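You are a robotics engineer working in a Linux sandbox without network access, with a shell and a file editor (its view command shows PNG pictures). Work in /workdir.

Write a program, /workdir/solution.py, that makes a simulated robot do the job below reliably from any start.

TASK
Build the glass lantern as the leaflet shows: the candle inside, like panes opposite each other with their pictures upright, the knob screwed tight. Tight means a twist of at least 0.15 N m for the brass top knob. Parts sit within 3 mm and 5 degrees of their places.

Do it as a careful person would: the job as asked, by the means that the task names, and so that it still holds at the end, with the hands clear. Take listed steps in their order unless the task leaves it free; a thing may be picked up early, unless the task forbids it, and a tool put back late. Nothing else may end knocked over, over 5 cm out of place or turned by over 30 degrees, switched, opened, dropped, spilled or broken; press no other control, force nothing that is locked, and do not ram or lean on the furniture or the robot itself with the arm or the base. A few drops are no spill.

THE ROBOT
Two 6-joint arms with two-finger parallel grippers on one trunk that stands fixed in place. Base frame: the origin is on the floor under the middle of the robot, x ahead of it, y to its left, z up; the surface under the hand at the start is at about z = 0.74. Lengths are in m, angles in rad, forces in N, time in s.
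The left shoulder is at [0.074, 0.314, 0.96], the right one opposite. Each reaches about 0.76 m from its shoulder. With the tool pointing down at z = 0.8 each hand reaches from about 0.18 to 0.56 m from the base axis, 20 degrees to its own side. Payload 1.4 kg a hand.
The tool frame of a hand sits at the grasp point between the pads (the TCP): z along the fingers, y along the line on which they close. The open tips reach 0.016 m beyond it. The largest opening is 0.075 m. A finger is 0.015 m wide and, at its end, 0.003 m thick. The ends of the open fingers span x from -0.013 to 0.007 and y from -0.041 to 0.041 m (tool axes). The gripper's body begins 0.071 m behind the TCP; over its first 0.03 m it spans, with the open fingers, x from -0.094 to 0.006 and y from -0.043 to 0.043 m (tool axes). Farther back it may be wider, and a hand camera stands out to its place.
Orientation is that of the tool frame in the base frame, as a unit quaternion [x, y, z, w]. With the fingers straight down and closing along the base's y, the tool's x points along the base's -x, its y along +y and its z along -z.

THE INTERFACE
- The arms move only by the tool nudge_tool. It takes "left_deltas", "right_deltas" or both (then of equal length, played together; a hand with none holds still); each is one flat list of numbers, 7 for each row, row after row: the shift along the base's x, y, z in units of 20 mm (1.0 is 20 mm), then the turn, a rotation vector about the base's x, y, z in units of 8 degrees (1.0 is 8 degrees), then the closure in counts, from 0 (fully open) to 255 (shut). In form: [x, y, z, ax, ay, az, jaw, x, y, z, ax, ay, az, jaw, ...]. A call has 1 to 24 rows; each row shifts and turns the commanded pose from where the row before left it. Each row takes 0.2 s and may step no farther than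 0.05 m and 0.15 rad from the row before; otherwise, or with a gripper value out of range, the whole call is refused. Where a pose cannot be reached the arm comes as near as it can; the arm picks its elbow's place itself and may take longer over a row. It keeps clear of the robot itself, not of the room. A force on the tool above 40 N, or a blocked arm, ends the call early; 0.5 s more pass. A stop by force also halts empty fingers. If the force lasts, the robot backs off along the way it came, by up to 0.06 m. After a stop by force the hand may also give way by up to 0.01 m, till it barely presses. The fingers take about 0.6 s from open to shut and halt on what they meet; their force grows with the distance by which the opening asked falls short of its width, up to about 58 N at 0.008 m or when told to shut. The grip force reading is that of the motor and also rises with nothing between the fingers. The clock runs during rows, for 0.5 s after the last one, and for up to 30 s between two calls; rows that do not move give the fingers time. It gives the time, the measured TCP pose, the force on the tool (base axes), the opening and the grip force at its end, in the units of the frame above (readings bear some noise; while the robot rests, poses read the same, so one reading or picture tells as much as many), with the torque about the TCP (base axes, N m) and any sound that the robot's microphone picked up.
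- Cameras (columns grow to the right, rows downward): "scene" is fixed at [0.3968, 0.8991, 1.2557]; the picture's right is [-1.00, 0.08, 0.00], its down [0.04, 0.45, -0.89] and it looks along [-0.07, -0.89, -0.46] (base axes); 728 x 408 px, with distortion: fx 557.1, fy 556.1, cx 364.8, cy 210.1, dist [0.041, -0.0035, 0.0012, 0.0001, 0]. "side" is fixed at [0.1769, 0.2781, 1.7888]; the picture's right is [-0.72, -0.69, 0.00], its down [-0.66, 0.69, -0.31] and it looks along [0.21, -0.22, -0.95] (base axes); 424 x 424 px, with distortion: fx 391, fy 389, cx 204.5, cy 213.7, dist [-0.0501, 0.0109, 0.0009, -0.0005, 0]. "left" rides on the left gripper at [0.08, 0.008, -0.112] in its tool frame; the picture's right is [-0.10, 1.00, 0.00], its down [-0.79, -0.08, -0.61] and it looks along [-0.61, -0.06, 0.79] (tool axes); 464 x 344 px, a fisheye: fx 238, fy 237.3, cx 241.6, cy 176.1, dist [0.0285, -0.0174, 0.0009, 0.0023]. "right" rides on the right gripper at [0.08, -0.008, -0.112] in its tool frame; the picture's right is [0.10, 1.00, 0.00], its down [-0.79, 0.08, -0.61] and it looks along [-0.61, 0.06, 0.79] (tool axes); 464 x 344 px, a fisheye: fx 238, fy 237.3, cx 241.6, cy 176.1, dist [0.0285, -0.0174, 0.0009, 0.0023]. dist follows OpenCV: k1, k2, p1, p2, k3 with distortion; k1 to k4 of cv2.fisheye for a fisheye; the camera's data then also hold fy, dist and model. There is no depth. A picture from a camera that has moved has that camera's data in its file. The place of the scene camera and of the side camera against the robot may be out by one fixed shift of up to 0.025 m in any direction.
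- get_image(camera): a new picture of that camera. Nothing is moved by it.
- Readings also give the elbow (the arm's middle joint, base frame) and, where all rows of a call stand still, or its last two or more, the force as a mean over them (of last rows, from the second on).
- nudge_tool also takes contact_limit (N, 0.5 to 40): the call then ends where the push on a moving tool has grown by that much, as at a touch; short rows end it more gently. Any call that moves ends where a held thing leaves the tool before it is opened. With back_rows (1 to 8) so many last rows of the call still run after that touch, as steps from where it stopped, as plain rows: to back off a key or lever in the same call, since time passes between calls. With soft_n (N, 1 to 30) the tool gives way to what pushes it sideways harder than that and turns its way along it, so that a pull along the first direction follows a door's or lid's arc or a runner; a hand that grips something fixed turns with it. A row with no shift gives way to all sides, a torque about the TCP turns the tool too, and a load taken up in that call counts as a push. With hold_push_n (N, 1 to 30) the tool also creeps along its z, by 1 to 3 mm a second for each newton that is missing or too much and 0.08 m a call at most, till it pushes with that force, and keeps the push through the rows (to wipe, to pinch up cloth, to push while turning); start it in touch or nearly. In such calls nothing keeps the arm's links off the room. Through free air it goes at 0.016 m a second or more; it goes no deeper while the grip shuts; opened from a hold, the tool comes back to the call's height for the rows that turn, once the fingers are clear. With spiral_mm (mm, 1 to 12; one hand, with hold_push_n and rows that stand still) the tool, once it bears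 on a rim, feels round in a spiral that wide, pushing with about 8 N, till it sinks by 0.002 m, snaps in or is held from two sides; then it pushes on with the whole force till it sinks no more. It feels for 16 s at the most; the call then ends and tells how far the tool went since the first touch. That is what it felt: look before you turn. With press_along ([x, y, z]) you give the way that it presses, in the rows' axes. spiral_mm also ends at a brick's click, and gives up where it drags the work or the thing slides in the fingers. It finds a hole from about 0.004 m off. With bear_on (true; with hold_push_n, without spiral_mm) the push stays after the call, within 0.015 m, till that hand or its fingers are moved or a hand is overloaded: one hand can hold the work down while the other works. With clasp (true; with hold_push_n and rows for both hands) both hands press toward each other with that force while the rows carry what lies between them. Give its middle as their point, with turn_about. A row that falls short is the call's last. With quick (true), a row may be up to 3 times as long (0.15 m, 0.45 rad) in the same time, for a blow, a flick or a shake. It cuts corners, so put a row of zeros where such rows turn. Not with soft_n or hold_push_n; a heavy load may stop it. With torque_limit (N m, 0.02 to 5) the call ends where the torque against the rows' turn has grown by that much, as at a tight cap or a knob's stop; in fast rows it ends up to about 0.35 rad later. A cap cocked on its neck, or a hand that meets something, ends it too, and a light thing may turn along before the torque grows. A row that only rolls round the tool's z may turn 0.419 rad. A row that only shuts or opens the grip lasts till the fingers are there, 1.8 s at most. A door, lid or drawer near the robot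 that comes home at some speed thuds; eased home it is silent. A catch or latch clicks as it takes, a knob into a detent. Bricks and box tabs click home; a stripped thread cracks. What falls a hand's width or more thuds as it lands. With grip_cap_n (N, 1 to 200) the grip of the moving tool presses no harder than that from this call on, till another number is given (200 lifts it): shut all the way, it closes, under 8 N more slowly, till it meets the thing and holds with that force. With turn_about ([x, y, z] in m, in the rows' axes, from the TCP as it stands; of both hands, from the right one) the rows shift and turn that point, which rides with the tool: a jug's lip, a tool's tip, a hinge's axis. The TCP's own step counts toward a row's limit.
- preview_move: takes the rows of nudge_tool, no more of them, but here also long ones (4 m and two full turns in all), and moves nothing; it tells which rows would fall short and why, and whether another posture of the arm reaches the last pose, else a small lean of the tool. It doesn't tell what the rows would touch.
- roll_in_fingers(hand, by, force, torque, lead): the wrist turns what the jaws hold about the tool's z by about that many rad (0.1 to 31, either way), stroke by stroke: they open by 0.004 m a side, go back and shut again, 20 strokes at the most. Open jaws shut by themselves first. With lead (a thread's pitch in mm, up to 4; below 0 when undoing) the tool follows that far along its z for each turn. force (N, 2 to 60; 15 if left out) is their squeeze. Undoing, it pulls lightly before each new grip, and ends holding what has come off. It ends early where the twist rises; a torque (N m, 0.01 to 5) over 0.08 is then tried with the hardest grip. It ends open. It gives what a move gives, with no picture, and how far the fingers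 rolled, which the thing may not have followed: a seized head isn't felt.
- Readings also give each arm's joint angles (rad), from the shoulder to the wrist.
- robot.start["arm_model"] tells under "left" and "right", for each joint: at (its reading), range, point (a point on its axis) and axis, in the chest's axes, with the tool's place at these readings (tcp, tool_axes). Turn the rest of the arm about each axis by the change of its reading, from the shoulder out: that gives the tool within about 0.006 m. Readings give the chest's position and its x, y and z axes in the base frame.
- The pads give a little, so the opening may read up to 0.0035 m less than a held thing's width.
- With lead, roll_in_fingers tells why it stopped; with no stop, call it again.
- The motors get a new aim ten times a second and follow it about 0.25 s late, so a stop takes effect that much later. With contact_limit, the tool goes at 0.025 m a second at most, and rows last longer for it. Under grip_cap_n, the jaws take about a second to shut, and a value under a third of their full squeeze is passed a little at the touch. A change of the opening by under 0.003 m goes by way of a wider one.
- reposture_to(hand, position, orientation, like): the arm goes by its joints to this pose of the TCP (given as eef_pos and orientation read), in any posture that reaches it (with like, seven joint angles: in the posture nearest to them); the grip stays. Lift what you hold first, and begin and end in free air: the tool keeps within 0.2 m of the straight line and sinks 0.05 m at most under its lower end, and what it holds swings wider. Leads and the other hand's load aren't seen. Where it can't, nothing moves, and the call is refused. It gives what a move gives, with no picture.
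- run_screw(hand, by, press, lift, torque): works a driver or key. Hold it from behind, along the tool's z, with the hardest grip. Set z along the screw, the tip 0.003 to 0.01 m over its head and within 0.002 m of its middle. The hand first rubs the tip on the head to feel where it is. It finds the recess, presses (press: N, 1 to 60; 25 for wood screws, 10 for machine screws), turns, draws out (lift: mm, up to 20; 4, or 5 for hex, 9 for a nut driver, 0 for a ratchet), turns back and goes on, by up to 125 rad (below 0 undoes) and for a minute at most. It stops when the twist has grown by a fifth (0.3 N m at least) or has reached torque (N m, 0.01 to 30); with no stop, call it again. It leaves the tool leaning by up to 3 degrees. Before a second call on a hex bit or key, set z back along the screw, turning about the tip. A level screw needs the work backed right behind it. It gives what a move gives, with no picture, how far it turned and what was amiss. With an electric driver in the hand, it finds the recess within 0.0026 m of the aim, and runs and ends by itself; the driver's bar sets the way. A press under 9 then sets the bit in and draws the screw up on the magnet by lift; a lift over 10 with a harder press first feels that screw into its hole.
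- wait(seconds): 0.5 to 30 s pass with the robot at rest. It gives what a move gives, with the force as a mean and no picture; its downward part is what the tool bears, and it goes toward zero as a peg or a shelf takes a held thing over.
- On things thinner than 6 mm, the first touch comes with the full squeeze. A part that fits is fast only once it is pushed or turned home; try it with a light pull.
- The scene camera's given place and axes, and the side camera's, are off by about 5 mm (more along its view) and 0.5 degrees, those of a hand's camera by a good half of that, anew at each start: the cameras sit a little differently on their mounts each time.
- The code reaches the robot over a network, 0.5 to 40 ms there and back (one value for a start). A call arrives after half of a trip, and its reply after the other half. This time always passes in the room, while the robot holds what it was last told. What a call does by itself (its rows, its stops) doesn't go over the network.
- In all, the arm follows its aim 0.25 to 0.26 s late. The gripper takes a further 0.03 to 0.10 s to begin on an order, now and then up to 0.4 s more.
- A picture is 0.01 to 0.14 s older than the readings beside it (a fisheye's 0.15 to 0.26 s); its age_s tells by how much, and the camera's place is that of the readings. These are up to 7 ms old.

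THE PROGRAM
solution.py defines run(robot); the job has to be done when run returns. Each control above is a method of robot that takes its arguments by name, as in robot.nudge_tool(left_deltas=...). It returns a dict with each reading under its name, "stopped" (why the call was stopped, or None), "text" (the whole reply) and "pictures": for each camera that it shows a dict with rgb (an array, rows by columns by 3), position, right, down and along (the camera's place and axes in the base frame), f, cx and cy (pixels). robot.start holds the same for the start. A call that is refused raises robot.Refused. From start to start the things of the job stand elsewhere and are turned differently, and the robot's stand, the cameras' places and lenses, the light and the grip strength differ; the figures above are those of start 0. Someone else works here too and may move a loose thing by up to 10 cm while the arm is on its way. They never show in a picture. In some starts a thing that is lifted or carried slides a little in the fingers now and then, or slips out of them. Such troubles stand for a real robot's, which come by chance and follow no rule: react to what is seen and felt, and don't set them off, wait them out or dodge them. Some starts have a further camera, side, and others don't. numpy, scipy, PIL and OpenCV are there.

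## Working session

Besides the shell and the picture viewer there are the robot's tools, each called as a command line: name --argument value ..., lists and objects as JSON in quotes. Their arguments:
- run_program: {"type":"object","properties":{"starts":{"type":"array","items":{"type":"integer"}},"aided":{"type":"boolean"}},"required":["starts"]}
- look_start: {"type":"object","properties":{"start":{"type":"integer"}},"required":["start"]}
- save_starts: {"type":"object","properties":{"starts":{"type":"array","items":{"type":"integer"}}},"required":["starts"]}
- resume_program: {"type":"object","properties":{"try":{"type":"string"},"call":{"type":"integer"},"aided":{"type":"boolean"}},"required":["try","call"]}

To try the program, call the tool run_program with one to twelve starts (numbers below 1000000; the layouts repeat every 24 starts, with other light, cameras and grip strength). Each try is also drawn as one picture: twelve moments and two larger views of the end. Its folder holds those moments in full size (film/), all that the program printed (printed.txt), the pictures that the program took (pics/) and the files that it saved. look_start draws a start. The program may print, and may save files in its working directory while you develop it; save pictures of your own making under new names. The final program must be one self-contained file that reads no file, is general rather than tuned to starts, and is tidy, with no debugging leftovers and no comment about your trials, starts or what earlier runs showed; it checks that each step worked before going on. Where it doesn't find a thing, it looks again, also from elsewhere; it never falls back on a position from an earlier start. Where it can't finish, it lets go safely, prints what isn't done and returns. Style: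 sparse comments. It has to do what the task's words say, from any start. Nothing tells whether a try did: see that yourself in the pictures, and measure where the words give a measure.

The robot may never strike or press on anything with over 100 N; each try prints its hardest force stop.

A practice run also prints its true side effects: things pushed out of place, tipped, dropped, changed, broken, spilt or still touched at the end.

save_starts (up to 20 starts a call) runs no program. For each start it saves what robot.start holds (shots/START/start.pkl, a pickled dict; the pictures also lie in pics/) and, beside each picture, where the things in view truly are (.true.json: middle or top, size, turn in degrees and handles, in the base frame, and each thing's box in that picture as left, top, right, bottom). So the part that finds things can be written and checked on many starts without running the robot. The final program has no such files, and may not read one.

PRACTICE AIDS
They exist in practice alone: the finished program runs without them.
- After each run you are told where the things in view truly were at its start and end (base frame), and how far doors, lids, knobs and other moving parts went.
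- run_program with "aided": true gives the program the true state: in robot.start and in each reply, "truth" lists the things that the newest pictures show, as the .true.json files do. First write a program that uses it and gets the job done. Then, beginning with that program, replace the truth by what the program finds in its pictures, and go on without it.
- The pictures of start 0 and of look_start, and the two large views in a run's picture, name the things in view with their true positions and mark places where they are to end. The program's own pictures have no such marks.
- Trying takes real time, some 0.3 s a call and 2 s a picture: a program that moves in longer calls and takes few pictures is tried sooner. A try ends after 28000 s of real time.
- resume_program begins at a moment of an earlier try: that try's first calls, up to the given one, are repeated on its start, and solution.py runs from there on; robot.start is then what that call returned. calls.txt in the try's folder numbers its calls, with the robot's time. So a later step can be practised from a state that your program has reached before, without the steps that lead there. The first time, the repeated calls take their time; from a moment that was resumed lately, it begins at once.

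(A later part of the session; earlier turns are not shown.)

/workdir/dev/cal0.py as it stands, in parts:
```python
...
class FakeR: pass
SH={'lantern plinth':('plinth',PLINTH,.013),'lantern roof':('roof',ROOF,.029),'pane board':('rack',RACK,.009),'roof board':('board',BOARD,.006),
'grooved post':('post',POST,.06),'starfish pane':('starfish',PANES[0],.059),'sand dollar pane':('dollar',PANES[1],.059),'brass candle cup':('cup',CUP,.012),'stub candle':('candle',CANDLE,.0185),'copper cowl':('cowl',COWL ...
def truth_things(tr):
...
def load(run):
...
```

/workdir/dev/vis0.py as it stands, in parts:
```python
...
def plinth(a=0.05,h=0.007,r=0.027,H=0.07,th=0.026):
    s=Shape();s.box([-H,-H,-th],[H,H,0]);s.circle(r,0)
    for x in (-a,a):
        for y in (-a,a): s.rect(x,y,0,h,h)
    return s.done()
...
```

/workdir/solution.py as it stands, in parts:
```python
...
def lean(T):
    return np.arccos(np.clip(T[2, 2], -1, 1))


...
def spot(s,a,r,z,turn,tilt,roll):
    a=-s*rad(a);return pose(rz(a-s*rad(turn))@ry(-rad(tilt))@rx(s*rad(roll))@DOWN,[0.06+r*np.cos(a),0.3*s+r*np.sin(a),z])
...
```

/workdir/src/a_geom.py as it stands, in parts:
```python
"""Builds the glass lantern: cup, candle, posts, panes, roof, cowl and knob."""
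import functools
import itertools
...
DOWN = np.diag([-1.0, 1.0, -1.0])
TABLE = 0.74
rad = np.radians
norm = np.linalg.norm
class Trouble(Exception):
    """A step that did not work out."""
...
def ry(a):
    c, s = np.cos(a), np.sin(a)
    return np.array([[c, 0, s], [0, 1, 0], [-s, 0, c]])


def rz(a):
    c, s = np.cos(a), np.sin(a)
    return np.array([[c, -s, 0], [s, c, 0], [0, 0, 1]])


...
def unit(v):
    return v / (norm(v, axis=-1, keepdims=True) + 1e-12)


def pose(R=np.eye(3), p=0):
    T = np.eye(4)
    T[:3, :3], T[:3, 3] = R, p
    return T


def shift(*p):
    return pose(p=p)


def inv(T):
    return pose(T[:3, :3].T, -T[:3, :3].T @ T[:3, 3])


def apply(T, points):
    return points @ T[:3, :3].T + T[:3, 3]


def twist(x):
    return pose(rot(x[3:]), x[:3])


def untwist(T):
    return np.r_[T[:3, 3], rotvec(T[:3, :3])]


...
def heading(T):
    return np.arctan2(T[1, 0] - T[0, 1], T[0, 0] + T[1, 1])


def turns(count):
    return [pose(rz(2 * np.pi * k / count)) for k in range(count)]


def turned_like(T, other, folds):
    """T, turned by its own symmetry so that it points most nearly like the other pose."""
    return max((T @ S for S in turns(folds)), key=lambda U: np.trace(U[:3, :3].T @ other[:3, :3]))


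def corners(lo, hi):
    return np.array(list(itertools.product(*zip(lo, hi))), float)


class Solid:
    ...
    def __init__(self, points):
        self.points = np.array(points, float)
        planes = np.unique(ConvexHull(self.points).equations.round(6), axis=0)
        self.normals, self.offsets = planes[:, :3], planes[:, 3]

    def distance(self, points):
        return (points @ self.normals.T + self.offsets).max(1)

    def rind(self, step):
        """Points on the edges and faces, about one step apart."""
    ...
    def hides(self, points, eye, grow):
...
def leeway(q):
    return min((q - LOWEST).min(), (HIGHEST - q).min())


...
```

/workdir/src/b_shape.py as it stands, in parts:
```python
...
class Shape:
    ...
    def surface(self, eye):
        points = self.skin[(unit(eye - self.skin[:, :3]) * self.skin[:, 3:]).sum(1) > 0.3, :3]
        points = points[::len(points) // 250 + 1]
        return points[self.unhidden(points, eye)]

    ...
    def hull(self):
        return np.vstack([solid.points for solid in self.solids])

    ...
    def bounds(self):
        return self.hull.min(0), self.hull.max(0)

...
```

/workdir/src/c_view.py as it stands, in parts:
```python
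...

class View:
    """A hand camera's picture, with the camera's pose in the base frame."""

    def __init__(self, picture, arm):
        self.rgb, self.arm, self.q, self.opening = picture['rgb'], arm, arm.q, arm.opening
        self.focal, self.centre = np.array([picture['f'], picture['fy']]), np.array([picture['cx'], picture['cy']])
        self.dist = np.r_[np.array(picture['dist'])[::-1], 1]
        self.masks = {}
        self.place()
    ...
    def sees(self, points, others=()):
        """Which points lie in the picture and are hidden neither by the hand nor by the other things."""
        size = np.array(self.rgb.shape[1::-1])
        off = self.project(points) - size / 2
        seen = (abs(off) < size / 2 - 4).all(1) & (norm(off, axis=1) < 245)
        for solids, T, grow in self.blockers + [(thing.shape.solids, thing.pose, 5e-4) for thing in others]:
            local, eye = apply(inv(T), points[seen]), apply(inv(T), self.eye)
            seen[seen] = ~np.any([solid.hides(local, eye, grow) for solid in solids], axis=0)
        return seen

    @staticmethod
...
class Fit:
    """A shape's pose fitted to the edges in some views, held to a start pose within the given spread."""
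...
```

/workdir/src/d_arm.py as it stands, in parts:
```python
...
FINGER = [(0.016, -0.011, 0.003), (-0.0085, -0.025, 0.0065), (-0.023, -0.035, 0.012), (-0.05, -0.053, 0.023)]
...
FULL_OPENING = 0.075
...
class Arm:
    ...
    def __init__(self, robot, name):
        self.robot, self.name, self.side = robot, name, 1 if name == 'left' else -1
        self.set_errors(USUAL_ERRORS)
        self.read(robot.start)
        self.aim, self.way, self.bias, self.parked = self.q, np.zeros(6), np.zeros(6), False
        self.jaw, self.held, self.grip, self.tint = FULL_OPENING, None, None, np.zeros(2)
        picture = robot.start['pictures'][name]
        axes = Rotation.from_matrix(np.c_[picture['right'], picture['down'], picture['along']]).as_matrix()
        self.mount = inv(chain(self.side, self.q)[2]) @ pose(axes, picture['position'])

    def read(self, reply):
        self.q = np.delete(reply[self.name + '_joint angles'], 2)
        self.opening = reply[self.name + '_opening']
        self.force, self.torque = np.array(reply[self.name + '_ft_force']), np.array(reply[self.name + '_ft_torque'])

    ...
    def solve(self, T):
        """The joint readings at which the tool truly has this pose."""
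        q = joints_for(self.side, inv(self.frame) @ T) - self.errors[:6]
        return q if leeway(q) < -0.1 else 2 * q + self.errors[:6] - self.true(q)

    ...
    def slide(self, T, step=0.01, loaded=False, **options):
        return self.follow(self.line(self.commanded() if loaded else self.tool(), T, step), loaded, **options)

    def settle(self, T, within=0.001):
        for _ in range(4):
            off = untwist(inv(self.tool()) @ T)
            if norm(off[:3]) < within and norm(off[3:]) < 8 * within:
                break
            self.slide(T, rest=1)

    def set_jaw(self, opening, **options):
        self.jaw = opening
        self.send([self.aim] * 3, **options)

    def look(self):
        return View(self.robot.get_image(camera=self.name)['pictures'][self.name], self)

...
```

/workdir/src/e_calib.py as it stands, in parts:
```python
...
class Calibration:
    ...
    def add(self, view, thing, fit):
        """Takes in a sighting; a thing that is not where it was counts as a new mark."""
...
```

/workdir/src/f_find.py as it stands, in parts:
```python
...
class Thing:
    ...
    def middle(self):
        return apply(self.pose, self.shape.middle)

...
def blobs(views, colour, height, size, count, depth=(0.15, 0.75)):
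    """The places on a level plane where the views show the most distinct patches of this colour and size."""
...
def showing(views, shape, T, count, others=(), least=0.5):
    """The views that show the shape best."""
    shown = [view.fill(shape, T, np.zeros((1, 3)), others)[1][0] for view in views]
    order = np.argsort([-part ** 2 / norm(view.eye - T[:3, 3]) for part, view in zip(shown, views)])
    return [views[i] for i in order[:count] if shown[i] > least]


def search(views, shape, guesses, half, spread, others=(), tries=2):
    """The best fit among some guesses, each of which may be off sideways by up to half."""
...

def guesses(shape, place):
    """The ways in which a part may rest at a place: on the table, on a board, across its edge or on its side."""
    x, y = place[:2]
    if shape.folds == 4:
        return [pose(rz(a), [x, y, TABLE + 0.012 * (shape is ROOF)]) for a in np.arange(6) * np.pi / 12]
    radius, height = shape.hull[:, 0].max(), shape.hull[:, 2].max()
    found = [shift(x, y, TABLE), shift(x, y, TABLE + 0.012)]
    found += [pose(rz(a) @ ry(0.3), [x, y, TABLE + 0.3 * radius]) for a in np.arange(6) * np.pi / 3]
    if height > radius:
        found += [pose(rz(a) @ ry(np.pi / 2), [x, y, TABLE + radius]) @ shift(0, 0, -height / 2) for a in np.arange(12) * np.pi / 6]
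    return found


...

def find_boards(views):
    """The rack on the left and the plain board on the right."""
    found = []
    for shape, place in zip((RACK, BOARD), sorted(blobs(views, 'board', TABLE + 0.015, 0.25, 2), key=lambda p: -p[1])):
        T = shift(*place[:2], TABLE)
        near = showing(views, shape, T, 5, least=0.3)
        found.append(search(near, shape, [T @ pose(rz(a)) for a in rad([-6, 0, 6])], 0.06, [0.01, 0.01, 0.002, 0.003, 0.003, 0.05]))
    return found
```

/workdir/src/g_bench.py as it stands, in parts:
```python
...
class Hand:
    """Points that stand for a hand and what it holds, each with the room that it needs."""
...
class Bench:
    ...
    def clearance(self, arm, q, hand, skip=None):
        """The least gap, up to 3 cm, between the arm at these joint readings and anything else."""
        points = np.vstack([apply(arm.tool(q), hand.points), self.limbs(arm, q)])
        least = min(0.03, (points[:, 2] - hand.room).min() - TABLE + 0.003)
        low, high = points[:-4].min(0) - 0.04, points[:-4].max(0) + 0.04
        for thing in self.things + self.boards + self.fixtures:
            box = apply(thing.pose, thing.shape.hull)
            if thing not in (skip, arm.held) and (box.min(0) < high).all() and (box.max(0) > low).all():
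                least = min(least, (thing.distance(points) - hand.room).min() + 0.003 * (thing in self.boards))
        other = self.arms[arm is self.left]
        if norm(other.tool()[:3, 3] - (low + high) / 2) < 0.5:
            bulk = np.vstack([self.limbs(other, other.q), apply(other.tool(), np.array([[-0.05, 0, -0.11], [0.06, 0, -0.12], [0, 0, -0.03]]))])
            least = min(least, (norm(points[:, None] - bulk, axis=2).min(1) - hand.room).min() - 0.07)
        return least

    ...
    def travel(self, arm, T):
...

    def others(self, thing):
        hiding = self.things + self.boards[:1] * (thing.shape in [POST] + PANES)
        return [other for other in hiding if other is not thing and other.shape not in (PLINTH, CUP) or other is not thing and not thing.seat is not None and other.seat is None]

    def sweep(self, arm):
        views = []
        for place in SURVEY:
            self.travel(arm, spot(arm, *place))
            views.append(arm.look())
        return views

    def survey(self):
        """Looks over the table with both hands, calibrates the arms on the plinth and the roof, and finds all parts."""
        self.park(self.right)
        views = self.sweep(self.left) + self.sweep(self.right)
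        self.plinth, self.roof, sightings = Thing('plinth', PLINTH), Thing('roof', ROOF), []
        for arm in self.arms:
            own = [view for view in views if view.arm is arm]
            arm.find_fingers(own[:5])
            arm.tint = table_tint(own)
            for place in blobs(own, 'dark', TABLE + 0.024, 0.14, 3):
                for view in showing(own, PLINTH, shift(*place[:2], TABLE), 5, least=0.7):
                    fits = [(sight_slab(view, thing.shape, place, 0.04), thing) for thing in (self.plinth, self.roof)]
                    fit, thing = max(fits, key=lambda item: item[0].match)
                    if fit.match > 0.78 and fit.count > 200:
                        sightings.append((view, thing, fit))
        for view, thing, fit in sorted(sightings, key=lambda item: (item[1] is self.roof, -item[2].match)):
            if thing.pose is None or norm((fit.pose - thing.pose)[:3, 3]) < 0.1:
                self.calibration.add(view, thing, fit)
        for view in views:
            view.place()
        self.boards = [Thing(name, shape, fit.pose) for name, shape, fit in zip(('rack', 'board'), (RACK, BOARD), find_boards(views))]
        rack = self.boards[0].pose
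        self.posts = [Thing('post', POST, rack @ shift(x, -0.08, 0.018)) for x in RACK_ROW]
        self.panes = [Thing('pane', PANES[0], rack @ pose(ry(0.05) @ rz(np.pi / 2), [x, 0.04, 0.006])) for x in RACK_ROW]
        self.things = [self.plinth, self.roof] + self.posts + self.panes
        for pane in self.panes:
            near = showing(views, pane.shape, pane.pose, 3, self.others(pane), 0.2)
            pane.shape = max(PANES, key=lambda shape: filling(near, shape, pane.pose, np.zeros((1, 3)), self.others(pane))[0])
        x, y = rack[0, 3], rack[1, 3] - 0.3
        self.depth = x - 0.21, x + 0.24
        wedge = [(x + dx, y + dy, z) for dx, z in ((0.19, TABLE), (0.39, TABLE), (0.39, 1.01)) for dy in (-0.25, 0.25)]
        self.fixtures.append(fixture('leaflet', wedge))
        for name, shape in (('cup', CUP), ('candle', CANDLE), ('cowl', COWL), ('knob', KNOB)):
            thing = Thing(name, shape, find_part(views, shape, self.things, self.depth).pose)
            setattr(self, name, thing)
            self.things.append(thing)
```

```bash
cd /workdir; python - <<'E'
s=open('src/g_bench.py').read()
a=s.index("    def others(self, thing):");b=s.index("    def sweep(")
s=s[:a]+'''    def others(self, thing):
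        return [other for other in self.things + self.boards[:1] if other is not thing and norm(other.middle - thing.middle) < 0.3]

    def viewpoints(self, arm, thing, distance):
        """Hand poses that show the thing from about this distance, the best first."""
        hand, found = Hand(FULL_OPENING, arm.held and arm.held.shape, arm.grip), []
        points, ahead = apply(thing.pose, thing.shape.hull), np.array([0.08, 0, -0.112]) + distance * ry(rad(-22)) @ Z
        outward = np.arctan2(thing.middle[1] - 0.3 * arm.side, thing.middle[0] - 0.06)
        for turn, tilt in itertools.product((-90, -45, 0, 45, 90), (-15, 0, 15, 30, 45)):
            R = rz(outward) @ ry(-rad(tilt)) @ rz(rad(turn)) @ DOWN
            T = pose(R, thing.middle - R @ ahead)
            q, eye = arm.solve(T), (T @ arm.mount)[:3, 3]
            if leeway(q) > 0.03 and self.clearance(arm, q, hand) > 0.02:
                found.append((hidden(points, eye, self.others(thing)).mean() + abs(tilt) / 400 + abs(turn) / 3000, T))
        return [T for _, T in sorted(found, key=lambda item: item[0])]

    def look_at(self, arm, thing, distance, count):
        """Pictures of the thing from different sides."""
        views, places = [], self.viewpoints(arm, thing, distance)
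        while places and len(views) < count:
            arm.jaw = arm.jaw if arm.held else FULL_OPENING
            self.travel(arm, places[0])
            views.append(arm.look())
            places = [T for T in places if norm((T @ arm.mount)[:3, 3] - views[-1].eye) > 0.3 * distance]
        return views

    def set_plinth(self, T):
        self.plinth.pose = T
        for thing in self.things:
            if thing.seat is not None:
                thing.pose = T @ thing.seat

    def resight(self, thing, views, half=0.008):
        """Refits a loose thing near its known place; tells whether it is there."""
        shape, others = thing.shape, self.others(thing)
        starts = [thing.pose] + (resting(shape, thing.middle, self.boards) if shape.folds > 4 else [])
        spread = [0.004, 0.004, 0.001, 0.03, 0.03, 0.05] if shape is not PLINTH else [0.004, 0.004, 0.001, 0.006, 0.006, 0.05]
        fit = search(views, shape, starts, half, spread, others, tries=3)
        if fit.score > 0.25:
            thing.pose = aligned(fit.pose, thing.pose, shape.folds)
        return fit.score > 0.25

'''+s[b:]
s=s.replace("(points[:, 2] - hand.room).min() - TABLE + 0.003)","(points[:, 2] - hand.room).min() - TABLE)").replace(".min() + 0.003 * (thing in self.boards))",".min())")
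s=s.replace("find_part(views, shape, self.things, self.depth).pose","find_part(views, shape, self.things, self.boards, self.depth).pose")
open('src/g_bench.py','w').write(s)

s=open('src/f_find.py').read()
a=s.index("def guesses(");b=s.index("def find_boards")
s=s[:a]+'''def yaws(place, foot):
    return [pose(rz(a), [*place[:2], foot]) for a in np.arange(6) * np.pi / 12]


def resting(shape, place, boards):
    """The ways in which a part may rest at a place: on the table, on a board, across its edge or on its side."""
    if shape.folds == 4:
        return yaws(place, TABLE + 0.012 * (shape is ROOF))
    board = min(boards, key=lambda board: board.distance(place)[0])
    local, half = apply(inv(board.pose), place)[:2], board.shape.bounds[1]
    beyond = abs(local) - half[:2]
    gap = norm(beyond.clip(0)) + min(beyond.max(), 0)
    way = np.sign(local) * (beyond.clip(0) if gap > 0 else beyond == beyond.max())
    (radius, _, height), foot = shape.bounds[1], shape.hull[shape.hull[:, 2] < 1e-4, 0].max()
    levels = [TABLE] * int(gap > foot - 0.008) + [TABLE + half[2]] * int(gap < 0.008)
    found = [shift(*place[:2], level) for level in levels]
    if -0.008 < gap < foot + 0.012:
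        tilt = np.arcsin(min(0.7, half[2] / (foot + np.clip(gap - 0.15 * height, 0, foot))))
        R = rz(heading(board.pose) + np.arctan2(way[1], way[0])) @ ry(tilt)
        found.append(pose(R, [*(place - R[:, 2] * height / 2)[:2], TABLE + foot * np.sin(tilt)]))
    if height > 1.5 * radius:
        level = TABLE + half[2] * (gap < 0) + radius
        found += [pose(rz(a) @ ry(np.pi / 2), [*place[:2], level]) @ shift(0, 0, -height / 2) for a in np.arange(12) * np.pi / 6]
    return found


def sight_slab(view, shape, place, half):
    """The plinth or the roof near a place, in a view whose pose is known only roughly."""
    return search([view], shape, resting(shape, place, ()), half, [0.02] * 3 + [0.1] * 3)


def find_part(views, shape, others, boards, depth):
    """The best fit of a part anywhere on the table, or None."""
    size, fits = 2 * shape.bounds[1][0], []
    places = blobs(views, shape.colour, TABLE + 0.02, size, 12, depth)
    for place in [p for p in places if all(thing.distance(p) > 0.004 for thing in others)][:4]:
        near = showing(views, shape, shift(*place[:2], TABLE + 0.006), 4, others)
        if near:
            spread = [0.004, 0.004, 0.002] + [0.1 if shape is ROOF else 0.03] * 2 + [0.1]
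            fits.append(search(near, shape, resting(shape, place, boards), 0.01 + 0.05 * size, spread, others, tries=3))
            if fits[-1].score > 0.45:
                break
    return max(fits, key=lambda fit: fit.score, default=None)


'''+s[b:]
open('src/f_find.py','w').write(s)

s=open('src/c_view.py').read()
s=s.replace('''        for solids, T, grow in self.blockers + [(thing.shape.solids, thing.pose, 5e-4) for thing in others]:
            local, eye = apply(inv(T), points[seen]), apply(inv(T), self.eye)
            seen[seen] = ~np.any([solid.hides(local, eye, grow) for solid in solids], axis=0)
        return seen
''','''        seen[seen] = ~hidden(points[seen], self.eye, others, self.blockers)
        return seen
''')
s=s.replace('''class View:''','''def hidden(points, eye, things, blockers=()):
    """Which points the things, or further (solids, pose, growth) triples, hide from the eye."""
    result, rays = np.zeros(len(points), bool), unit(points - eye)
    for solids, T, grow in list(blockers) + [(thing.shape.solids, thing.pose, 5e-4) for thing in things]:
        back = inv(T)
        for solid in solids:
            towards = apply(T, solid.centre) - eye
            near = ~result & (rays @ towards > np.sqrt(max(0, towards @ towards - (solid.radius + 2 * grow) ** 2)) - 1e-9)
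            near |= norm(towards) < solid.radius + 2 * grow
            if near.any():
                result[near] |= solid.hides(apply(back, points[near]), apply(back, eye), grow)
    return result


class View:''')
open('src/c_view.py','w').write(s)

s=open('src/a_geom.py').read()
s=s.replace('''        self.normals, self.offsets = planes[:, :3], planes[:, 3]
''','''        self.normals, self.offsets = planes[:, :3], planes[:, 3]
        self.centre = self.points.mean(0)
        self.radius = norm(self.points - self.centre, axis=1).max()
''')
a=s.index("def turned_like");b=s.index("def corners")
s=s[:a]+'''def aligned(T, other, folds):
    """T, turned by its own symmetry so that it points most nearly like the other pose."""
    angle, step = heading(inv(T) @ other), 2 * np.pi / folds
    return T @ pose(rz(angle if folds > 4 else step * round(angle / step)))


'''+s[b:]
open('src/a_geom.py','w').write(s)
s=open('src/e_calib.py').read()
s=s.replace("turned_like(","aligned(")
open('src/e_calib.py','w').write(s)
E
cat > src/h_hands.py <<'E'


# ---------------------------------------------------------------- handling

# Width in the jaws, height of the pads, lowest level for the fingers, greatest pitch (degrees), squeeze,
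# and how far above its seat the part first meets the lantern.
Hold = collections.namedtuple('Hold', 'width height lowest pitch force entry')
HOLDS = {'plinth': Hold(0.044, 0.02, 0.016, 30, 45, 0), 'cup': Hold(0.052, 0.019, 0.0138, 30, 25, 0.012),
         'candle': Hold(0.0404, 0.03, 0.0235, 50, 15, 0.0205), 'post': Hold(0.018, 0.104, 0, 40, 30, 0.011),
         'pane': Hold(0.003, 0.104, 0, 40, 25, 0.131), 'roof': Hold(0.04, 0.022, 0.0145, 30, 45, 0.011),
         'cowl': Hold(0.056, 0.006, 0.0015, 30, 25, 0.026), 'knob': Hold(0.028, 0.0195, 0.006, 50, 25, 0.01)}
FINGER_PROFILE = np.array([(x, 0, z) for z, far, _ in FINGER for x in (far, 0.007)])
Plan = collections.namedtuple('Plan', 'cost arm grasp start end')


def up(height):
    return shift(0, 0, height)


def back(T, distance):
    return T @ shift(0, 0, -distance)


def grasps(thing, pitch):
    """Tool poses in the thing's frame, with the jaws closing along its y."""
    hold, R = HOLDS[thing.name], ry(rad(pitch)) @ DOWN
    p = hold.height * Z - R @ [0 if thing.shape is KNOB else -0.002, 0, 0.008]
    p[2] = max(p[2], hold.lowest - (FINGER_PROFILE @ R[2]).min())
    return [pose(R, p + y * Y) for y in ((-0.048, 0.048) if thing.shape is PLINTH else (0,))]


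def jaws_for(thing, gap):
    return min(FULL_OPENING, HOLDS[thing.name].width + gap)


class Hands(Bench):
    """Picking parts up and putting them down, by sight."""

    def best_turn(self, arm, thing, T, grasp, rise):
        """The turn of the thing's pose T that suits the grasp best, and its cost."""
        options, hand = [], Hand(jaws_for(thing, 0.016))
        for S in turns(thing.shape.folds):
            tool = T @ S @ grasp
            q = arm.solve(tool)
            slack = leeway(q)
            if slack > 0.02:
                slack = min(slack, leeway(arm.solve(up(rise) @ tool)), leeway(arm.solve(back(tool, 0.04))))
            if slack > 0.02:
                options.append((0.03 / slack + 0.05 * abs(q[5]) + 2 * abs(tool[2, 1]), T @ S, tool))
        best = np.inf, None
        for cost, U, tool in sorted(options, key=lambda item: item[0]):
            if cost + 0.2 < best[0] and self.clearance(arm, arm.solve(tool), hand, thing) > 0:
                gap = min(self.clearance(arm, arm.solve(P), hand, thing) for P in (up(0.01) @ tool, back(tool, 0.04)))
                if gap > 0.002 and cost + 0.002 / min(gap, 0.01) < best[0]:
                    best = cost + 0.002 / min(gap, 0.01), U
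        return best

    def plan(self, thing, goal, rise, arms, steepest=None):
        """The best way for one arm to take the thing from where it is to the goal, or None."""
        best, steepest = Plan(np.inf, *[None] * 4), HOLDS[thing.name].pitch if steepest is None else steepest
        for pitch, arm in itertools.product(sorted(range(-steepest, steepest + 1, 10), key=abs), arms):
            for grasp in grasps(thing, pitch) if abs(pitch) / 60 + 0.5 < best.cost else ():
                first, start = self.best_turn(arm, thing, thing.pose, grasp, 0.03)
                if first + abs(pitch) / 60 < best.cost:
                    last, end = self.best_turn(arm, thing, goal, grasp, rise)
                    best = min(best, Plan(first + last + abs(pitch) / 60, arm, grasp, start, end), key=lambda plan: plan.cost)
        return best if best.arm else None

    def pick(self, thing, plan):
        """Takes the thing as planned; returns False where it turns out to lie otherwise."""
        arm, hold, thing.pose = plan.arm, HOLDS[thing.name], plan.start
        arm.jaw, views = jaws_for(thing, 0.016), []
        distance = next(d for d in (0.07, 0.055, 0.04) if d < 0.05 or leeway(arm.solve(back(thing.pose @ plan.grasp, d))) > 0.02)
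        self.travel(arm, back(thing.pose @ plan.grasp, distance))
        for distance in (0.03, 0):
            views.append(arm.look())
            if not self.resight(thing, views[-1:]):
                raise Trouble('the %s is not where it was' % thing.name)
            off = untwist(inv(plan.start) @ thing.pose)
            if norm(off[:3]) > 0.008 or norm(off[3:]) > 0.15:
                return False
            tool = back(thing.pose @ plan.grasp, distance)
            if distance == 0:
                arm.slide(back(tool, 0.012), rest=1)
                arm.settle(back(tool, 0.012), 0.0015)
            arm.slide(tool, 0.01 if distance else 0.004)
        arm.settle(tool)
        arm.set_jaw(0, grip_cap_n=hold.force)
        arm.set_jaw(0)
        if not -0.0045 < arm.opening - hold.width < 0.003 or arm.opening < 4e-4:
            raise Trouble('the fingers missed the %s' % thing.name)
        off = untwist(inv(thing.pose) @ arm.tool() @ inv(plan.grasp)) * [1, 0, 1, 0, 1, 0]
        arm.held, arm.grip = thing, inv(twist(off) @ plan.grasp)
        if not arm.slide(up(0.03) @ arm.tool(), 0.005):
            raise Trouble('the %s could not be lifted' % thing.name)
        self.sight_held(arm.look(), True)
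        return True

    def sight_held(self, view, doubt=False):
        """Refits the held part in the jaws, where it can slide and pitch but not leave their plane."""
        arm, thing = view.arm, view.arm.held
        start, others = view.tool @ arm.grip, self.others(thing)
        spread = [0.003, 3e-4, 0.002, 0.005, 0.05, 0.005]
        fits = [Fit([view], thing.shape, start, spread, 3, others)]
        if doubt or fits[0].match < 0.7 * arm.match:
            seeds = [view.tool @ twist([x, 0, z, 0, a, 0]) @ arm.grip for x, z, a in
                     ((0, 0, 0), (0.003, 0, 0), (-0.003, 0, 0), (0, 0.004, 0), (0, 0, 0.06), (0, 0, -0.06))]
            fits += [Fit([view], thing.shape, start, spread, 8, others, seed) for seed in seeds]
        fit = max(fits, key=lambda fit: fit.match)
        arm.grip, arm.match, thing.pose = inv(view.tool) @ fit.pose, fit.match, fit.pose
        return fit

    def sight_lantern(self, view):
        fit = Fit([view], PLINTH, self.plinth.pose, [0.003, 0.003, 7e-4, 0.005, 0.005, 0.02], 5, self.others(self.plinth))
        if fit.match > 0.55:
            self.set_plinth(fit.pose)
        return fit

    def release(self, arm):
        thing, arm.held = arm.held, None
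        arm.set_jaw(jaws_for(thing, 0.012))
        arm.slide(back(arm.tool(), 0.04), 0.008)

    def set_down(self, arm, goal):
        """Puts the held part down on a level surface."""
        self.travel(arm, up(0.025) @ goal @ inv(arm.grip))
        self.sight_held(arm.look())
        tool = goal @ inv(arm.grip)
        arm.slide(up(0.008) @ tool)
        arm.settle(up(0.008) @ tool)
        arm.slide(up(-0.003) @ tool, 0.003)
        arm.held.pose = goal
        self.release(arm)

    def insert(self, arm, seat):
        """Lowers the held part into its seat, steering by what the hand's camera sees of both."""
        thing, entry = arm.held, HOLDS[arm.held.name].entry

        def goal(height):
            return self.plinth.pose @ up(height) @ seat @ inv(arm.grip)

        self.travel(arm, goal(entry + 0.018))
        for attempt in range(4):
            for k, height in enumerate((0.018, 0.007, 0.005, 0.004, 0.004, 0.004)[min(attempt, 1):]):
                arm.slide(goal(entry + height), 0.005)
                arm.settle(goal(entry + height), 7e-4)
                view = arm.look()
                self.sight_held(view)
                self.sight_lantern(view)
                off = untwist(inv(self.plinth.pose @ seat) @ thing.pose)
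                if k and norm(off[:2]) < 5e-4 and norm(off[3:]) < 0.015:
                    break
            arm.slide(goal(max(entry - 0.02, -0.004)), 0.002)
            short = (arm.tool() - goal(0))[2, 3]
            if entry > 0.03 and short < entry - 0.017:
                arm.slide(goal(-0.004), 0.004, loaded=True)
                short = (arm.tool() - goal(0))[2, 3]
            if short < 0.002:
                return
            arm.slide(up(0.006) @ arm.tool(), 0.003, loaded=True)
        raise Trouble('the %s would not go in' % thing.name)
E
cat > src/i_job.py <<'E'


# ---------------------------------------------------------------- the job

POST_SEATS = [S @ shift(0.05, 0.05, 0.026) for S in turns(4)]
PANE_SEATS = [S @ shift(0, 0.05, 0.026) for S in turns(4)]
CUP_SEAT, CANDLE_SEAT, ROOF_SEAT, COWL_SEAT, KNOB_SEAT = (up(z) for z in (0.014, 0.0175, 0.146, 0.178, 0.194))


class Builder(Hands):
    def reach(self, arm, thing, T, pitches):
        """How easily the arm brings the thing down to T, obstacles aside."""
        rise = HOLDS[thing.name].entry + 0.018
        return max(min(leeway(arm.solve(up(h) @ T @ S @ grasps(thing, pitch)[0])) for h in (0, rise)) - abs(pitch) / 200
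                   for pitch in pitches for S in turns(min(4, thing.shape.folds)))

    def sites(self):
        """Places for the lantern with room around them and within reach of both arms, the best first."""
        found, rim = [], PLINTH.rind[PLINTH.rind[:, 2] < 0.004]
        rim = rim[abs(rim[:, :2]).max(1) > 0.069]
        for x, y, yaw in itertools.product(np.arange(0.25, 0.44, 0.015), np.arange(-0.1, 0.2, 0.015), rad(np.arange(0, 90, 15))):
            T = pose(rz(yaw), [x, y, TABLE])
            edge = apply(T, rim)
            room = min(0.03, edge[:, 0].min() - self.depth[0] + 0.015)
            for thing in self.boards + [self.roof, self.cup, self.candle, self.cowl, self.knob]:
                if room > 0.008 and norm(thing.middle - T[:3, 3]) < 0.33:
                    outline = apply(inv(T) @ thing.pose, thing.shape.rind)[:, :2]
                    room = min(room, abs(outline).max(1).min() - 0.07 - 0.01 * (thing in (self.cowl, self.knob)))
            if room > 0.008:
                ease = min(self.reach(self.left, self.panes[0], T @ seat, (0, -20, 20)) for seat in PANE_SEATS)
                ease = min(ease, self.reach(self.right, self.roof, T @ ROOF_SEAT, (0,)),
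                           max(self.reach(arm, self.knob, T @ KNOB_SEAT, (0,)) for arm in self.arms))
                found.append((min(ease, 0.2) + 3 * room - 0.1 * norm((T - self.plinth.pose)[:3, 3]), ease, room, T))
        return sorted(found, key=lambda item: -item[0])

    def fetch(self, thing, goal, rise, steepest=None):
        for _ in range(4):
            plan = self.plan(thing, goal, rise, self.arms, steepest)
            if plan is None:
                raise Trouble('no way to carry the %s' % thing.name)
            if self.pick(thing, plan):
                return plan
        raise Trouble('the %s keeps moving' % thing.name)

    def place_plinth(self):
        plan = self.fetch(self.plinth, self.sites()[0][-1], 0.03)
        self.set_down(plan.arm, plan.end)
        for view in self.look_at(self.left, self.plinth, 0.26, 3) + self.look_at(self.right, self.plinth, 0.26, 2):
            view.place()
            fit = search([view], PLINTH, [self.plinth.pose], 0.01, [0.01] * 3 + [0.05] * 3, self.others(self.plinth))
            if fit.match > 0.75:
                self.calibration.add(view, self.plinth, fit)

    def fit_in(self, thing, seat):
        plan = self.fetch(thing, self.plinth.pose @ seat, HOLDS[thing.name].entry + 0.018)
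        seat = aligned(seat, inv(self.plinth.pose) @ plan.end, thing.shape.folds)
        self.insert(plan.arm, seat)
        thing.seat, thing.pose = seat, self.plinth.pose @ seat
        self.release(plan.arm)

    def steps_of_job(self):
        steps = [self.survey, self.place_plinth, lambda: self.fit_in(self.cup, CUP_SEAT), lambda: self.fit_in(self.candle, CANDLE_SEAT)]
        steps += [lambda k=k: self.fit_in(self.posts[k], POST_SEATS[k]) for k in range(4)]
        steps += [lambda k=k: self.fit_in(self.panes[k], PANE_SEATS[k]) for k in range(4)]
        return steps + [lambda: self.fit_in(self.roof, ROOF_SEAT), lambda: self.fit_in(self.cowl, COWL_SEAT)]
E
sed -i 's/^import functools/import collections\nimport functools/' src/a_geom.py
sed -i 's/self.jaw, self.held, self.grip, self.tint = FULL_OPENING, None, None, np.zeros(2)/self.jaw, self.held, self.grip, self.match, self.tint = FULL_OPENING, None, None, 0, np.zeros(2)/' src/d_arm.py; sed -n '/^class Arm/,$p' src/d_arm.py | head -30; head -c 1500 runs/006_start24/calls.txt
```

```text
class Arm:
    """One arm: its calibration, its motions in true poses, and its camera."""

    def __init__(self, robot, name):
        self.robot, self.name, self.side = robot, name, 1 if name == 'left' else -1
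        self.set_errors(USUAL_ERRORS)
        self.read(robot.start)
        self.aim, self.way, self.bias, self.parked = self.q, np.zeros(6), np.zeros(6), False
        self.jaw, self.held, self.grip, self.match, self.tint = FULL_OPENING, None, None, 0, np.zeros(2)
        picture = robot.start['pictures'][name]
        axes = Rotation.from_matrix(np.c_[picture['right'], picture['down'], picture['along']]).as_matrix()
        self.mount = inv(chain(self.side, self.q)[2]) @ pose(axes, picture['position'])

    def read(self, reply):
        self.q = np.delete(reply[self.name + '_joint angles'], 2)
        self.opening = reply[self.name + '_opening']
        self.force, self.torque = np.array(reply[self.name + '_ft_force']), np.array(reply[self.name + '_ft_torque'])

    def set_errors(self, errors):
        self.errors, self.middle = errors, np.array([0.33, 0.3 * self.side, 0.88])
        self.home = joints_for(self.side, pose(DOWN, self.middle)) + errors[:6]
        self.frame = shift(*self.middle) @ twist(errors[18:]) @ shift(*-chain(self.side, self.home)[2][:3, 3])

    def true(self, q):
        return q + self.errors[:6] + self.errors[6:12] * sag_torques(self.side, q)

    def tool(self, q=None):
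        return self.frame @ chain(self.side, self.true(self.q if q is None else q))[2]

    def solve(self, T):
1 2.9 s nudge_tool
2 4.9 s nudge_tool
3 7.0 s nudge_tool
4 7.0 s get_image
5 9.1 s nudge_tool
6 9.1 s get_image
7 12.1 s nudge_tool
8 12.1 s get_image
9 15.0 s nudge_tool
10 15.0 s get_image
11 17.1 s nudge_tool
12 17.1 s get_image
13 19.5 s nudge_tool
14 19.5 s get_image
15 22.6 s nudge_tool
16 22.6 s get_image
17 27.0 s nudge_tool
18 27.0 s get_image
19 32.4 s nudge_tool
20 33.1 s nudge_tool
21 35.2 s nudge_tool
22 35.2 s get_image
23 37.4 s nudge_tool
24 37.4 s get_image
25 40.3 s nudge_tool
26 40.3 s get_image
27 43.2 s nudge_tool
28 43.2 s get_image
29 45.4 s nudge_tool
30 45.4 s get_image
31 47.7 s nudge_tool
32 47.7 s get_image
33 50.8 s nudge_tool
34 50.9 s get_image
35 55.2 s nudge_tool
36 55.2 s get_image
37 60.5 s nudge_tool
38 61.2 s nudge_tool
```

```bash
cd /workdir; mkdir -p dev/states; cat > dev/trace.py <<'E'


# ================= dev only
import pickle,sys,os,time,glob,traceback,json
np.set_printoptions(precision=1,suppress=True,linewidth=220)
SHAPES={'plinth':PLINTH,'roof':ROOF,'post':POST,'rack':RACK,'board':BOARD,'pane0':PANES[0],'pane1':PANES[1],'cup':CUP,'candle':CANDLE,'cowl':COWL,'knob':KNOB}
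TRUE={'lantern plinth':'plinth','lantern roof':'roof','pane board':'rack','roof board':'board','grooved post':'post','starfish pane':'pane','sand dollar pane':'pane','brass candle cup':'cup','stub candle':'candle','copper cowl':'cowl','brass top knob':'knob'}
CLASSES={c.__name__:c for c in(Thing,Arm,Calibration,View,Builder,Shape,Solid)}
def shape_name(s): return next((k for k,v in SHAPES.items() if v is s),None)
def _new(n): return object.__new__(CLASSES[n])
class Pk(pickle.Pickler):
    def persistent_id(s,o):
        if isinstance(o,Rec): return 'robot'
        if isinstance(o,Shape) and shape_name(o): return 'S'+shape_name(o)
        if o is _new: return 'new'
    def reducer_override(s,o):
        if type(o).__name__ in CLASSES:
            d=o.__dict__
            if isinstance(o,View): d={k:v for k,v in d.items() if k in('arm','q','opening','call')}
            return _new,(type(o).__name__,),d
        return NotImplemented
def restore(f,robot):
    u=pickle.Unpickler(open(f,'rb'));u.persistent_load=lambda i:robot if i=='robot' else _new if i=='new' else SHAPES[i[1:]];return u.load()
class Rec:
    def __init__(s,robot): s._r=robot;s.start=robot.start;s.Refused=robot.Refused;s.n=0;s.last=robot.start;s.truth=[];s.moves=[]
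    def __getattr__(s,n):
        f=getattr(s._r,n)
        def g(**k):
            r=f(**k);s.n+=1
            if n=='get_image': s.truth=r.get('truth') or []
            else:
                s.last=r;s.moves.append((s.n,n,k,{a:b for a,b in r.items() if a not in('pictures','truth')}))
                if r.get('stopped') or n!='nudge_tool' or any(w in r['text'] for w in('reach','sound','heard','click','thud')): log('  !!',n,r.get('stopped'),'|',' '.join(l for l in r['text'].split('\n') if not l.startswith(('left_','right_','chest','clock')))[:420])
            return r
        return g
R=None;LOG=None;VIEWS=[];DRAWN=[]
def log(*a): print('%d'%R.n,*a,file=LOG,flush=True)
def err(t):
    c=[x for x in R.truth if TRUE.get(x['name'])==t.name]
    if not c: return ''
    m=apply(t.pose,np.array([0,0,{'plinth':.013,'roof':.029,'candle':.0185}.get(t.name,t.shape.middle[2])]));x=min(c,key=lambda x:norm(m-x['centre']))
    return 'err%s t%.0f/%d'%((m-x['centre'])*1e3,np.degrees(lean(t.pose)),x['tilt'])
def mm(T): x=untwist(T);return '%s%s'%(x[:3]*1e3,np.degrees(x[3:]))
def wrap(cls,name,after):
    f=getattr(cls,name,None)
    if f is None: return
    def g(s,*a,**k):
        t=time.process_time();r=f(s,*a,**k);after(s,r,time.process_time()-t,*a,**k);return r
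    setattr(cls,name,g)
def drawn(v,t,T=None): DRAWN.append((v.call,shape_name(t.shape),inv(v.tool)@(t.pose if T is None else T)))
def w_look(s,v,dt):
    v.call=R.n;VIEWS.append(dict(call=R.n,side=s.side,q=v.q,opening=v.opening,errors=s.errors,mount=s.mount,tint=s.tint,truth=R.truth,held=s.held and s.held.name,grip=s.grip,tool=v.tool,things=[(t.name,shape_name(t.shape),t.pose) for t in B.things+B.boards],pic=dict(f=v.focal[0],fy=v.focal[1],cx=v.centre[0],cy=v.centre[1],dist=v.dist[:-1][::-1])))
wrap(Arm,'look',w_look)
_search=search
def search(*a,**k):
    global LASTFIT
    LASTFIT=_search(*a,**k);return LASTFIT
def w_resight(s,r,dt,t,views,*a,**k): drawn(views[-1],t,LASTFIT.pose);log('  resight',t.name,r,'m%.2f f%.2f n%d'%(LASTFIT.match,LASTFIT.fill,LASTFIT.count),err(t),'%.1fs'%dt)
wrap(Builder,'resight',w_resight)
def w_held(s,f,dt,v,*a,**k): t=v.arm.held;drawn(v,t);log('  held',t.name,'m%.2f n%d'%(f.match,f.count),'grip',mm(inv(v.arm.grip)@pose(DOWN)),'op%.1f'%(v.opening*1e3),err(t))
wrap(Builder,'sight_held',w_held)
def w_lantern(s,f,dt,v,*a,**k):
    drawn(v,s.plinth,f.pose);t=v.arm.held;o=''
    if t is not None and SEAT is not None: o='off'+mm(inv(s.plinth.pose@SEAT)@t.pose)
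    log('  lantern m%.2f n%d'%(f.match,f.count),err(s.plinth),o)
wrap(Builder,'sight_lantern',w_lantern)
SEAT=None;_insert=Builder.insert
def insert(s,arm,seat,*a,**k):
    global SEAT
    SEAT=seat;log(' insert',arm.held.name);r=_insert(s,arm,seat,*a,**k);log(' inserted',arm.held and mm(inv(s.plinth.pose@seat)@arm.held.pose),'F',arm.force);return r
Builder.insert=insert
def w_plan(s,p,dt,t,*a,**k): log(' plan',t.name,p and '%s cost %.2f pitch %.0f'%(p.arm.name,p.cost,np.degrees(np.arctan2(-p.grasp[0,2],-p.grasp[2,2]))),'%.1fs'%dt)
wrap(Builder,'plan',w_plan)
wrap(Builder,'route',lambda s,r,dt,*a:(len(r)>1 or dt>1) and log('  route',len(r),'%.1fs'%dt))
wrap(Builder,'sites',lambda s,r,dt,*a,**k:log(' sites',len(r),[('%.2f %.2f %.3f'%x[:3],mm(x[-1])) for x in r[:1]],'%.1fs'%dt))
def run(robot):
    global R,LOG,B
    cv2.setNumThreads(1);R=Rec(robot);LOG=open('log.txt','w');cfg=json.load(open('/workdir/dev/cfg.json'));first=0
    key=lambda r:np.r_[r['left_joint angles'],r['right_joint angles']]
    if robot.start['clock']>0:
        I=[pickle.load(open(f,'rb')) for f in glob.glob('/workdir/dev/states/*.idx')];i=min(I,key=lambda i:norm(i['key']-key(robot.start))+abs(i['clock']-robot.start['clock'])*1e-4)
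        B=restore(i['file'],R);R.n=i['call'];first=i['step'];log('RESUMED',i['file'],norm(i['key']-key(robot.start)))
    else: B=Builder(R)
    try:
        for k,step in list(enumerate(B.steps_of_job()))[first:cfg['until']]:
            t0=time.process_time();step();f=os.path.abspath('state%d.pkl'%(k+1))
            R.wait(seconds=.5) if False else None
            Pk(open(f,'wb')).dump(B);call=R.moves[-1][0]
            pickle.dump(dict(file=f,key=key(R.last),clock=R.last['clock'],call=call,step=k+1),open('/workdir/dev/states/%s_%d.idx'%(os.path.basename(os.getcwd()),k+1),'wb'))
            log('STEP',k,'done; resume at call',call,'clock %.0f cpu %.0f'%(R.last['clock'],time.process_time()-t0))
        print('ended')
    except Exception as e:
        log(traceback.format_exc()[-900:]);print('FAILED',k,repr(e));Pk(open('statefail.pkl','wb')).dump(B)
    finally: pickle.dump((VIEWS,DRAWN,R.moves),open('trace.pkl','wb'))
E
cat > dev/mk.sh <<'E'
#!/bin/bash
# usage: mk.sh until [extra files]
cd /workdir; echo "{\"until\": ${1:-99}}" > dev/cfg.json; shift
cat src/*.py dev/trace.py "$@" > solution.py; python -m py_compile solution.py
E
chmod +x dev/mk.sh; dev/mk.sh 5
cat > dev/fake.py <<'E'
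# offline smoke test: survey pictures of a recorded run, then an ideal arm without pictures
import sys,pickle,os,numpy as np
os.makedirs('/tmp/fake',exist_ok=True);os.chdir('/tmp/fake')
exec(open('/workdir/solution.py').read())
def surveyed(s):
    global R,LOG,B
    L=pickle.load(open(f'/workdir/runs/006_start{s}/log.pkl','rb'));P=[];last=None
    for n,k,r in L:
        if n=='get_image': P.append((last,r))
        else: last=r
    class F:
        start=L[0][2];Refused=Exception
        def get_image(s,camera): l,r=P.pop(0);B.left.read(l);B.right.read(l);return r
    R=Rec(F());LOG=sys.stdout;B=Builder(R);B.travel=lambda *a:None;B.survey();del B.travel
    for a in B.arms: a.q=a.aim=a.solve(spot(a,*PARKED))
    R.truth=L[0][2]['truth'];return B
if 'fake' in sys.argv[0]:
  for s in sys.argv[1:]:
    t0=time.time();B=surveyed(int(s));print(s,'%.0fs'%(time.time()-t0),*[t.name+' '+err(t) for t in B.things if t.name not in('post','pane')],[shape_name(p.shape) for p in B.panes])
    S=B.sites()
    if not S: continue
    B.plan(B.plinth,S[0][-1],.03,B.arms);B.set_plinth(S[0][-1])
    for t,seat in[(B.cup,CUP_SEAT),(B.candle,CANDLE_SEAT)]+list(zip(B.posts,POST_SEATS))+list(zip(B.panes,PANE_SEATS))+[(B.roof,ROOF_SEAT),(B.cowl,COWL_SEAT),(B.knob,KNOB_SEAT)]:
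        B.plan(t,B.plinth.pose@seat,HOLDS[t.name].entry+.018,B.arms,0 if t is B.knob else None);t.seat=seat;t.pose=B.plinth.pose@seat
E
OMP_NUM_THREADS=1 python dev/fake.py 24 33 2>&1 | cut -c1-330
```

```text
24 6s plinth err[-0.4 -1.  -0.1] t0/0 roof err[-1.5 -0.5  1.1] t0/0 cup err[-0.4 -0.2  0.2] t1/0 candle err[-1.2 -0.6  2.6] t1/0 cowl err[-2.4 -0.2  0.6] t15/15 knob err[-1.   0.2  0.2] t1/0 ['pane0', 'pane1', 'pane0', 'pane1']
16  sites 0 [] 0.3s
33 6s plinth err[ 0.1 -0.8 -0.1] t0/0 roof err[ 0.3 -0.1  0.4] t0/0 cup err[-1.3  0.6  0.5] t1/0 candle err[-1.4  0.5 -1.2] t89/0 cowl err[ 1.2  0.  -1. ] t21/19 knob err[1.  0.1 0.4] t0/0 ['pane0', 'pane1', 'pane0', 'pane1']
16  sites 544 [('0.06 0.02 0.020', '[265. 110. 740.][0. 0. 0.]')] 3.2s
16  plan plinth left cost 0.55 pitch -0 0.0s
16  plan cup left cost 0.51 pitch -0 0.0s
16  plan candle left cost 1.75 pitch 50 0.1s
16  plan post left cost 0.55 pitch -0 0.0s
16  plan post left cost 0.56 pitch -0 0.0s
16  plan post left cost 0.71 pitch -10 0.0s
16  plan post left cost 0.67 pitch -0 0.0s
16  plan pane left cost 0.95 pitch -10 0.0s
16  plan pane left cost 0.97 pitch -10 0.0s
16  plan pane left cost 1.03 pitch -10 0.0s
16  plan pane left cost 1.11 pitch -10 0.0s
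16  plan roof right cost 0.88 pitch -20 0.0s
16  plan cowl right cost 1.06 pitch -30 0.0s
16  plan knob None 0.0s
```

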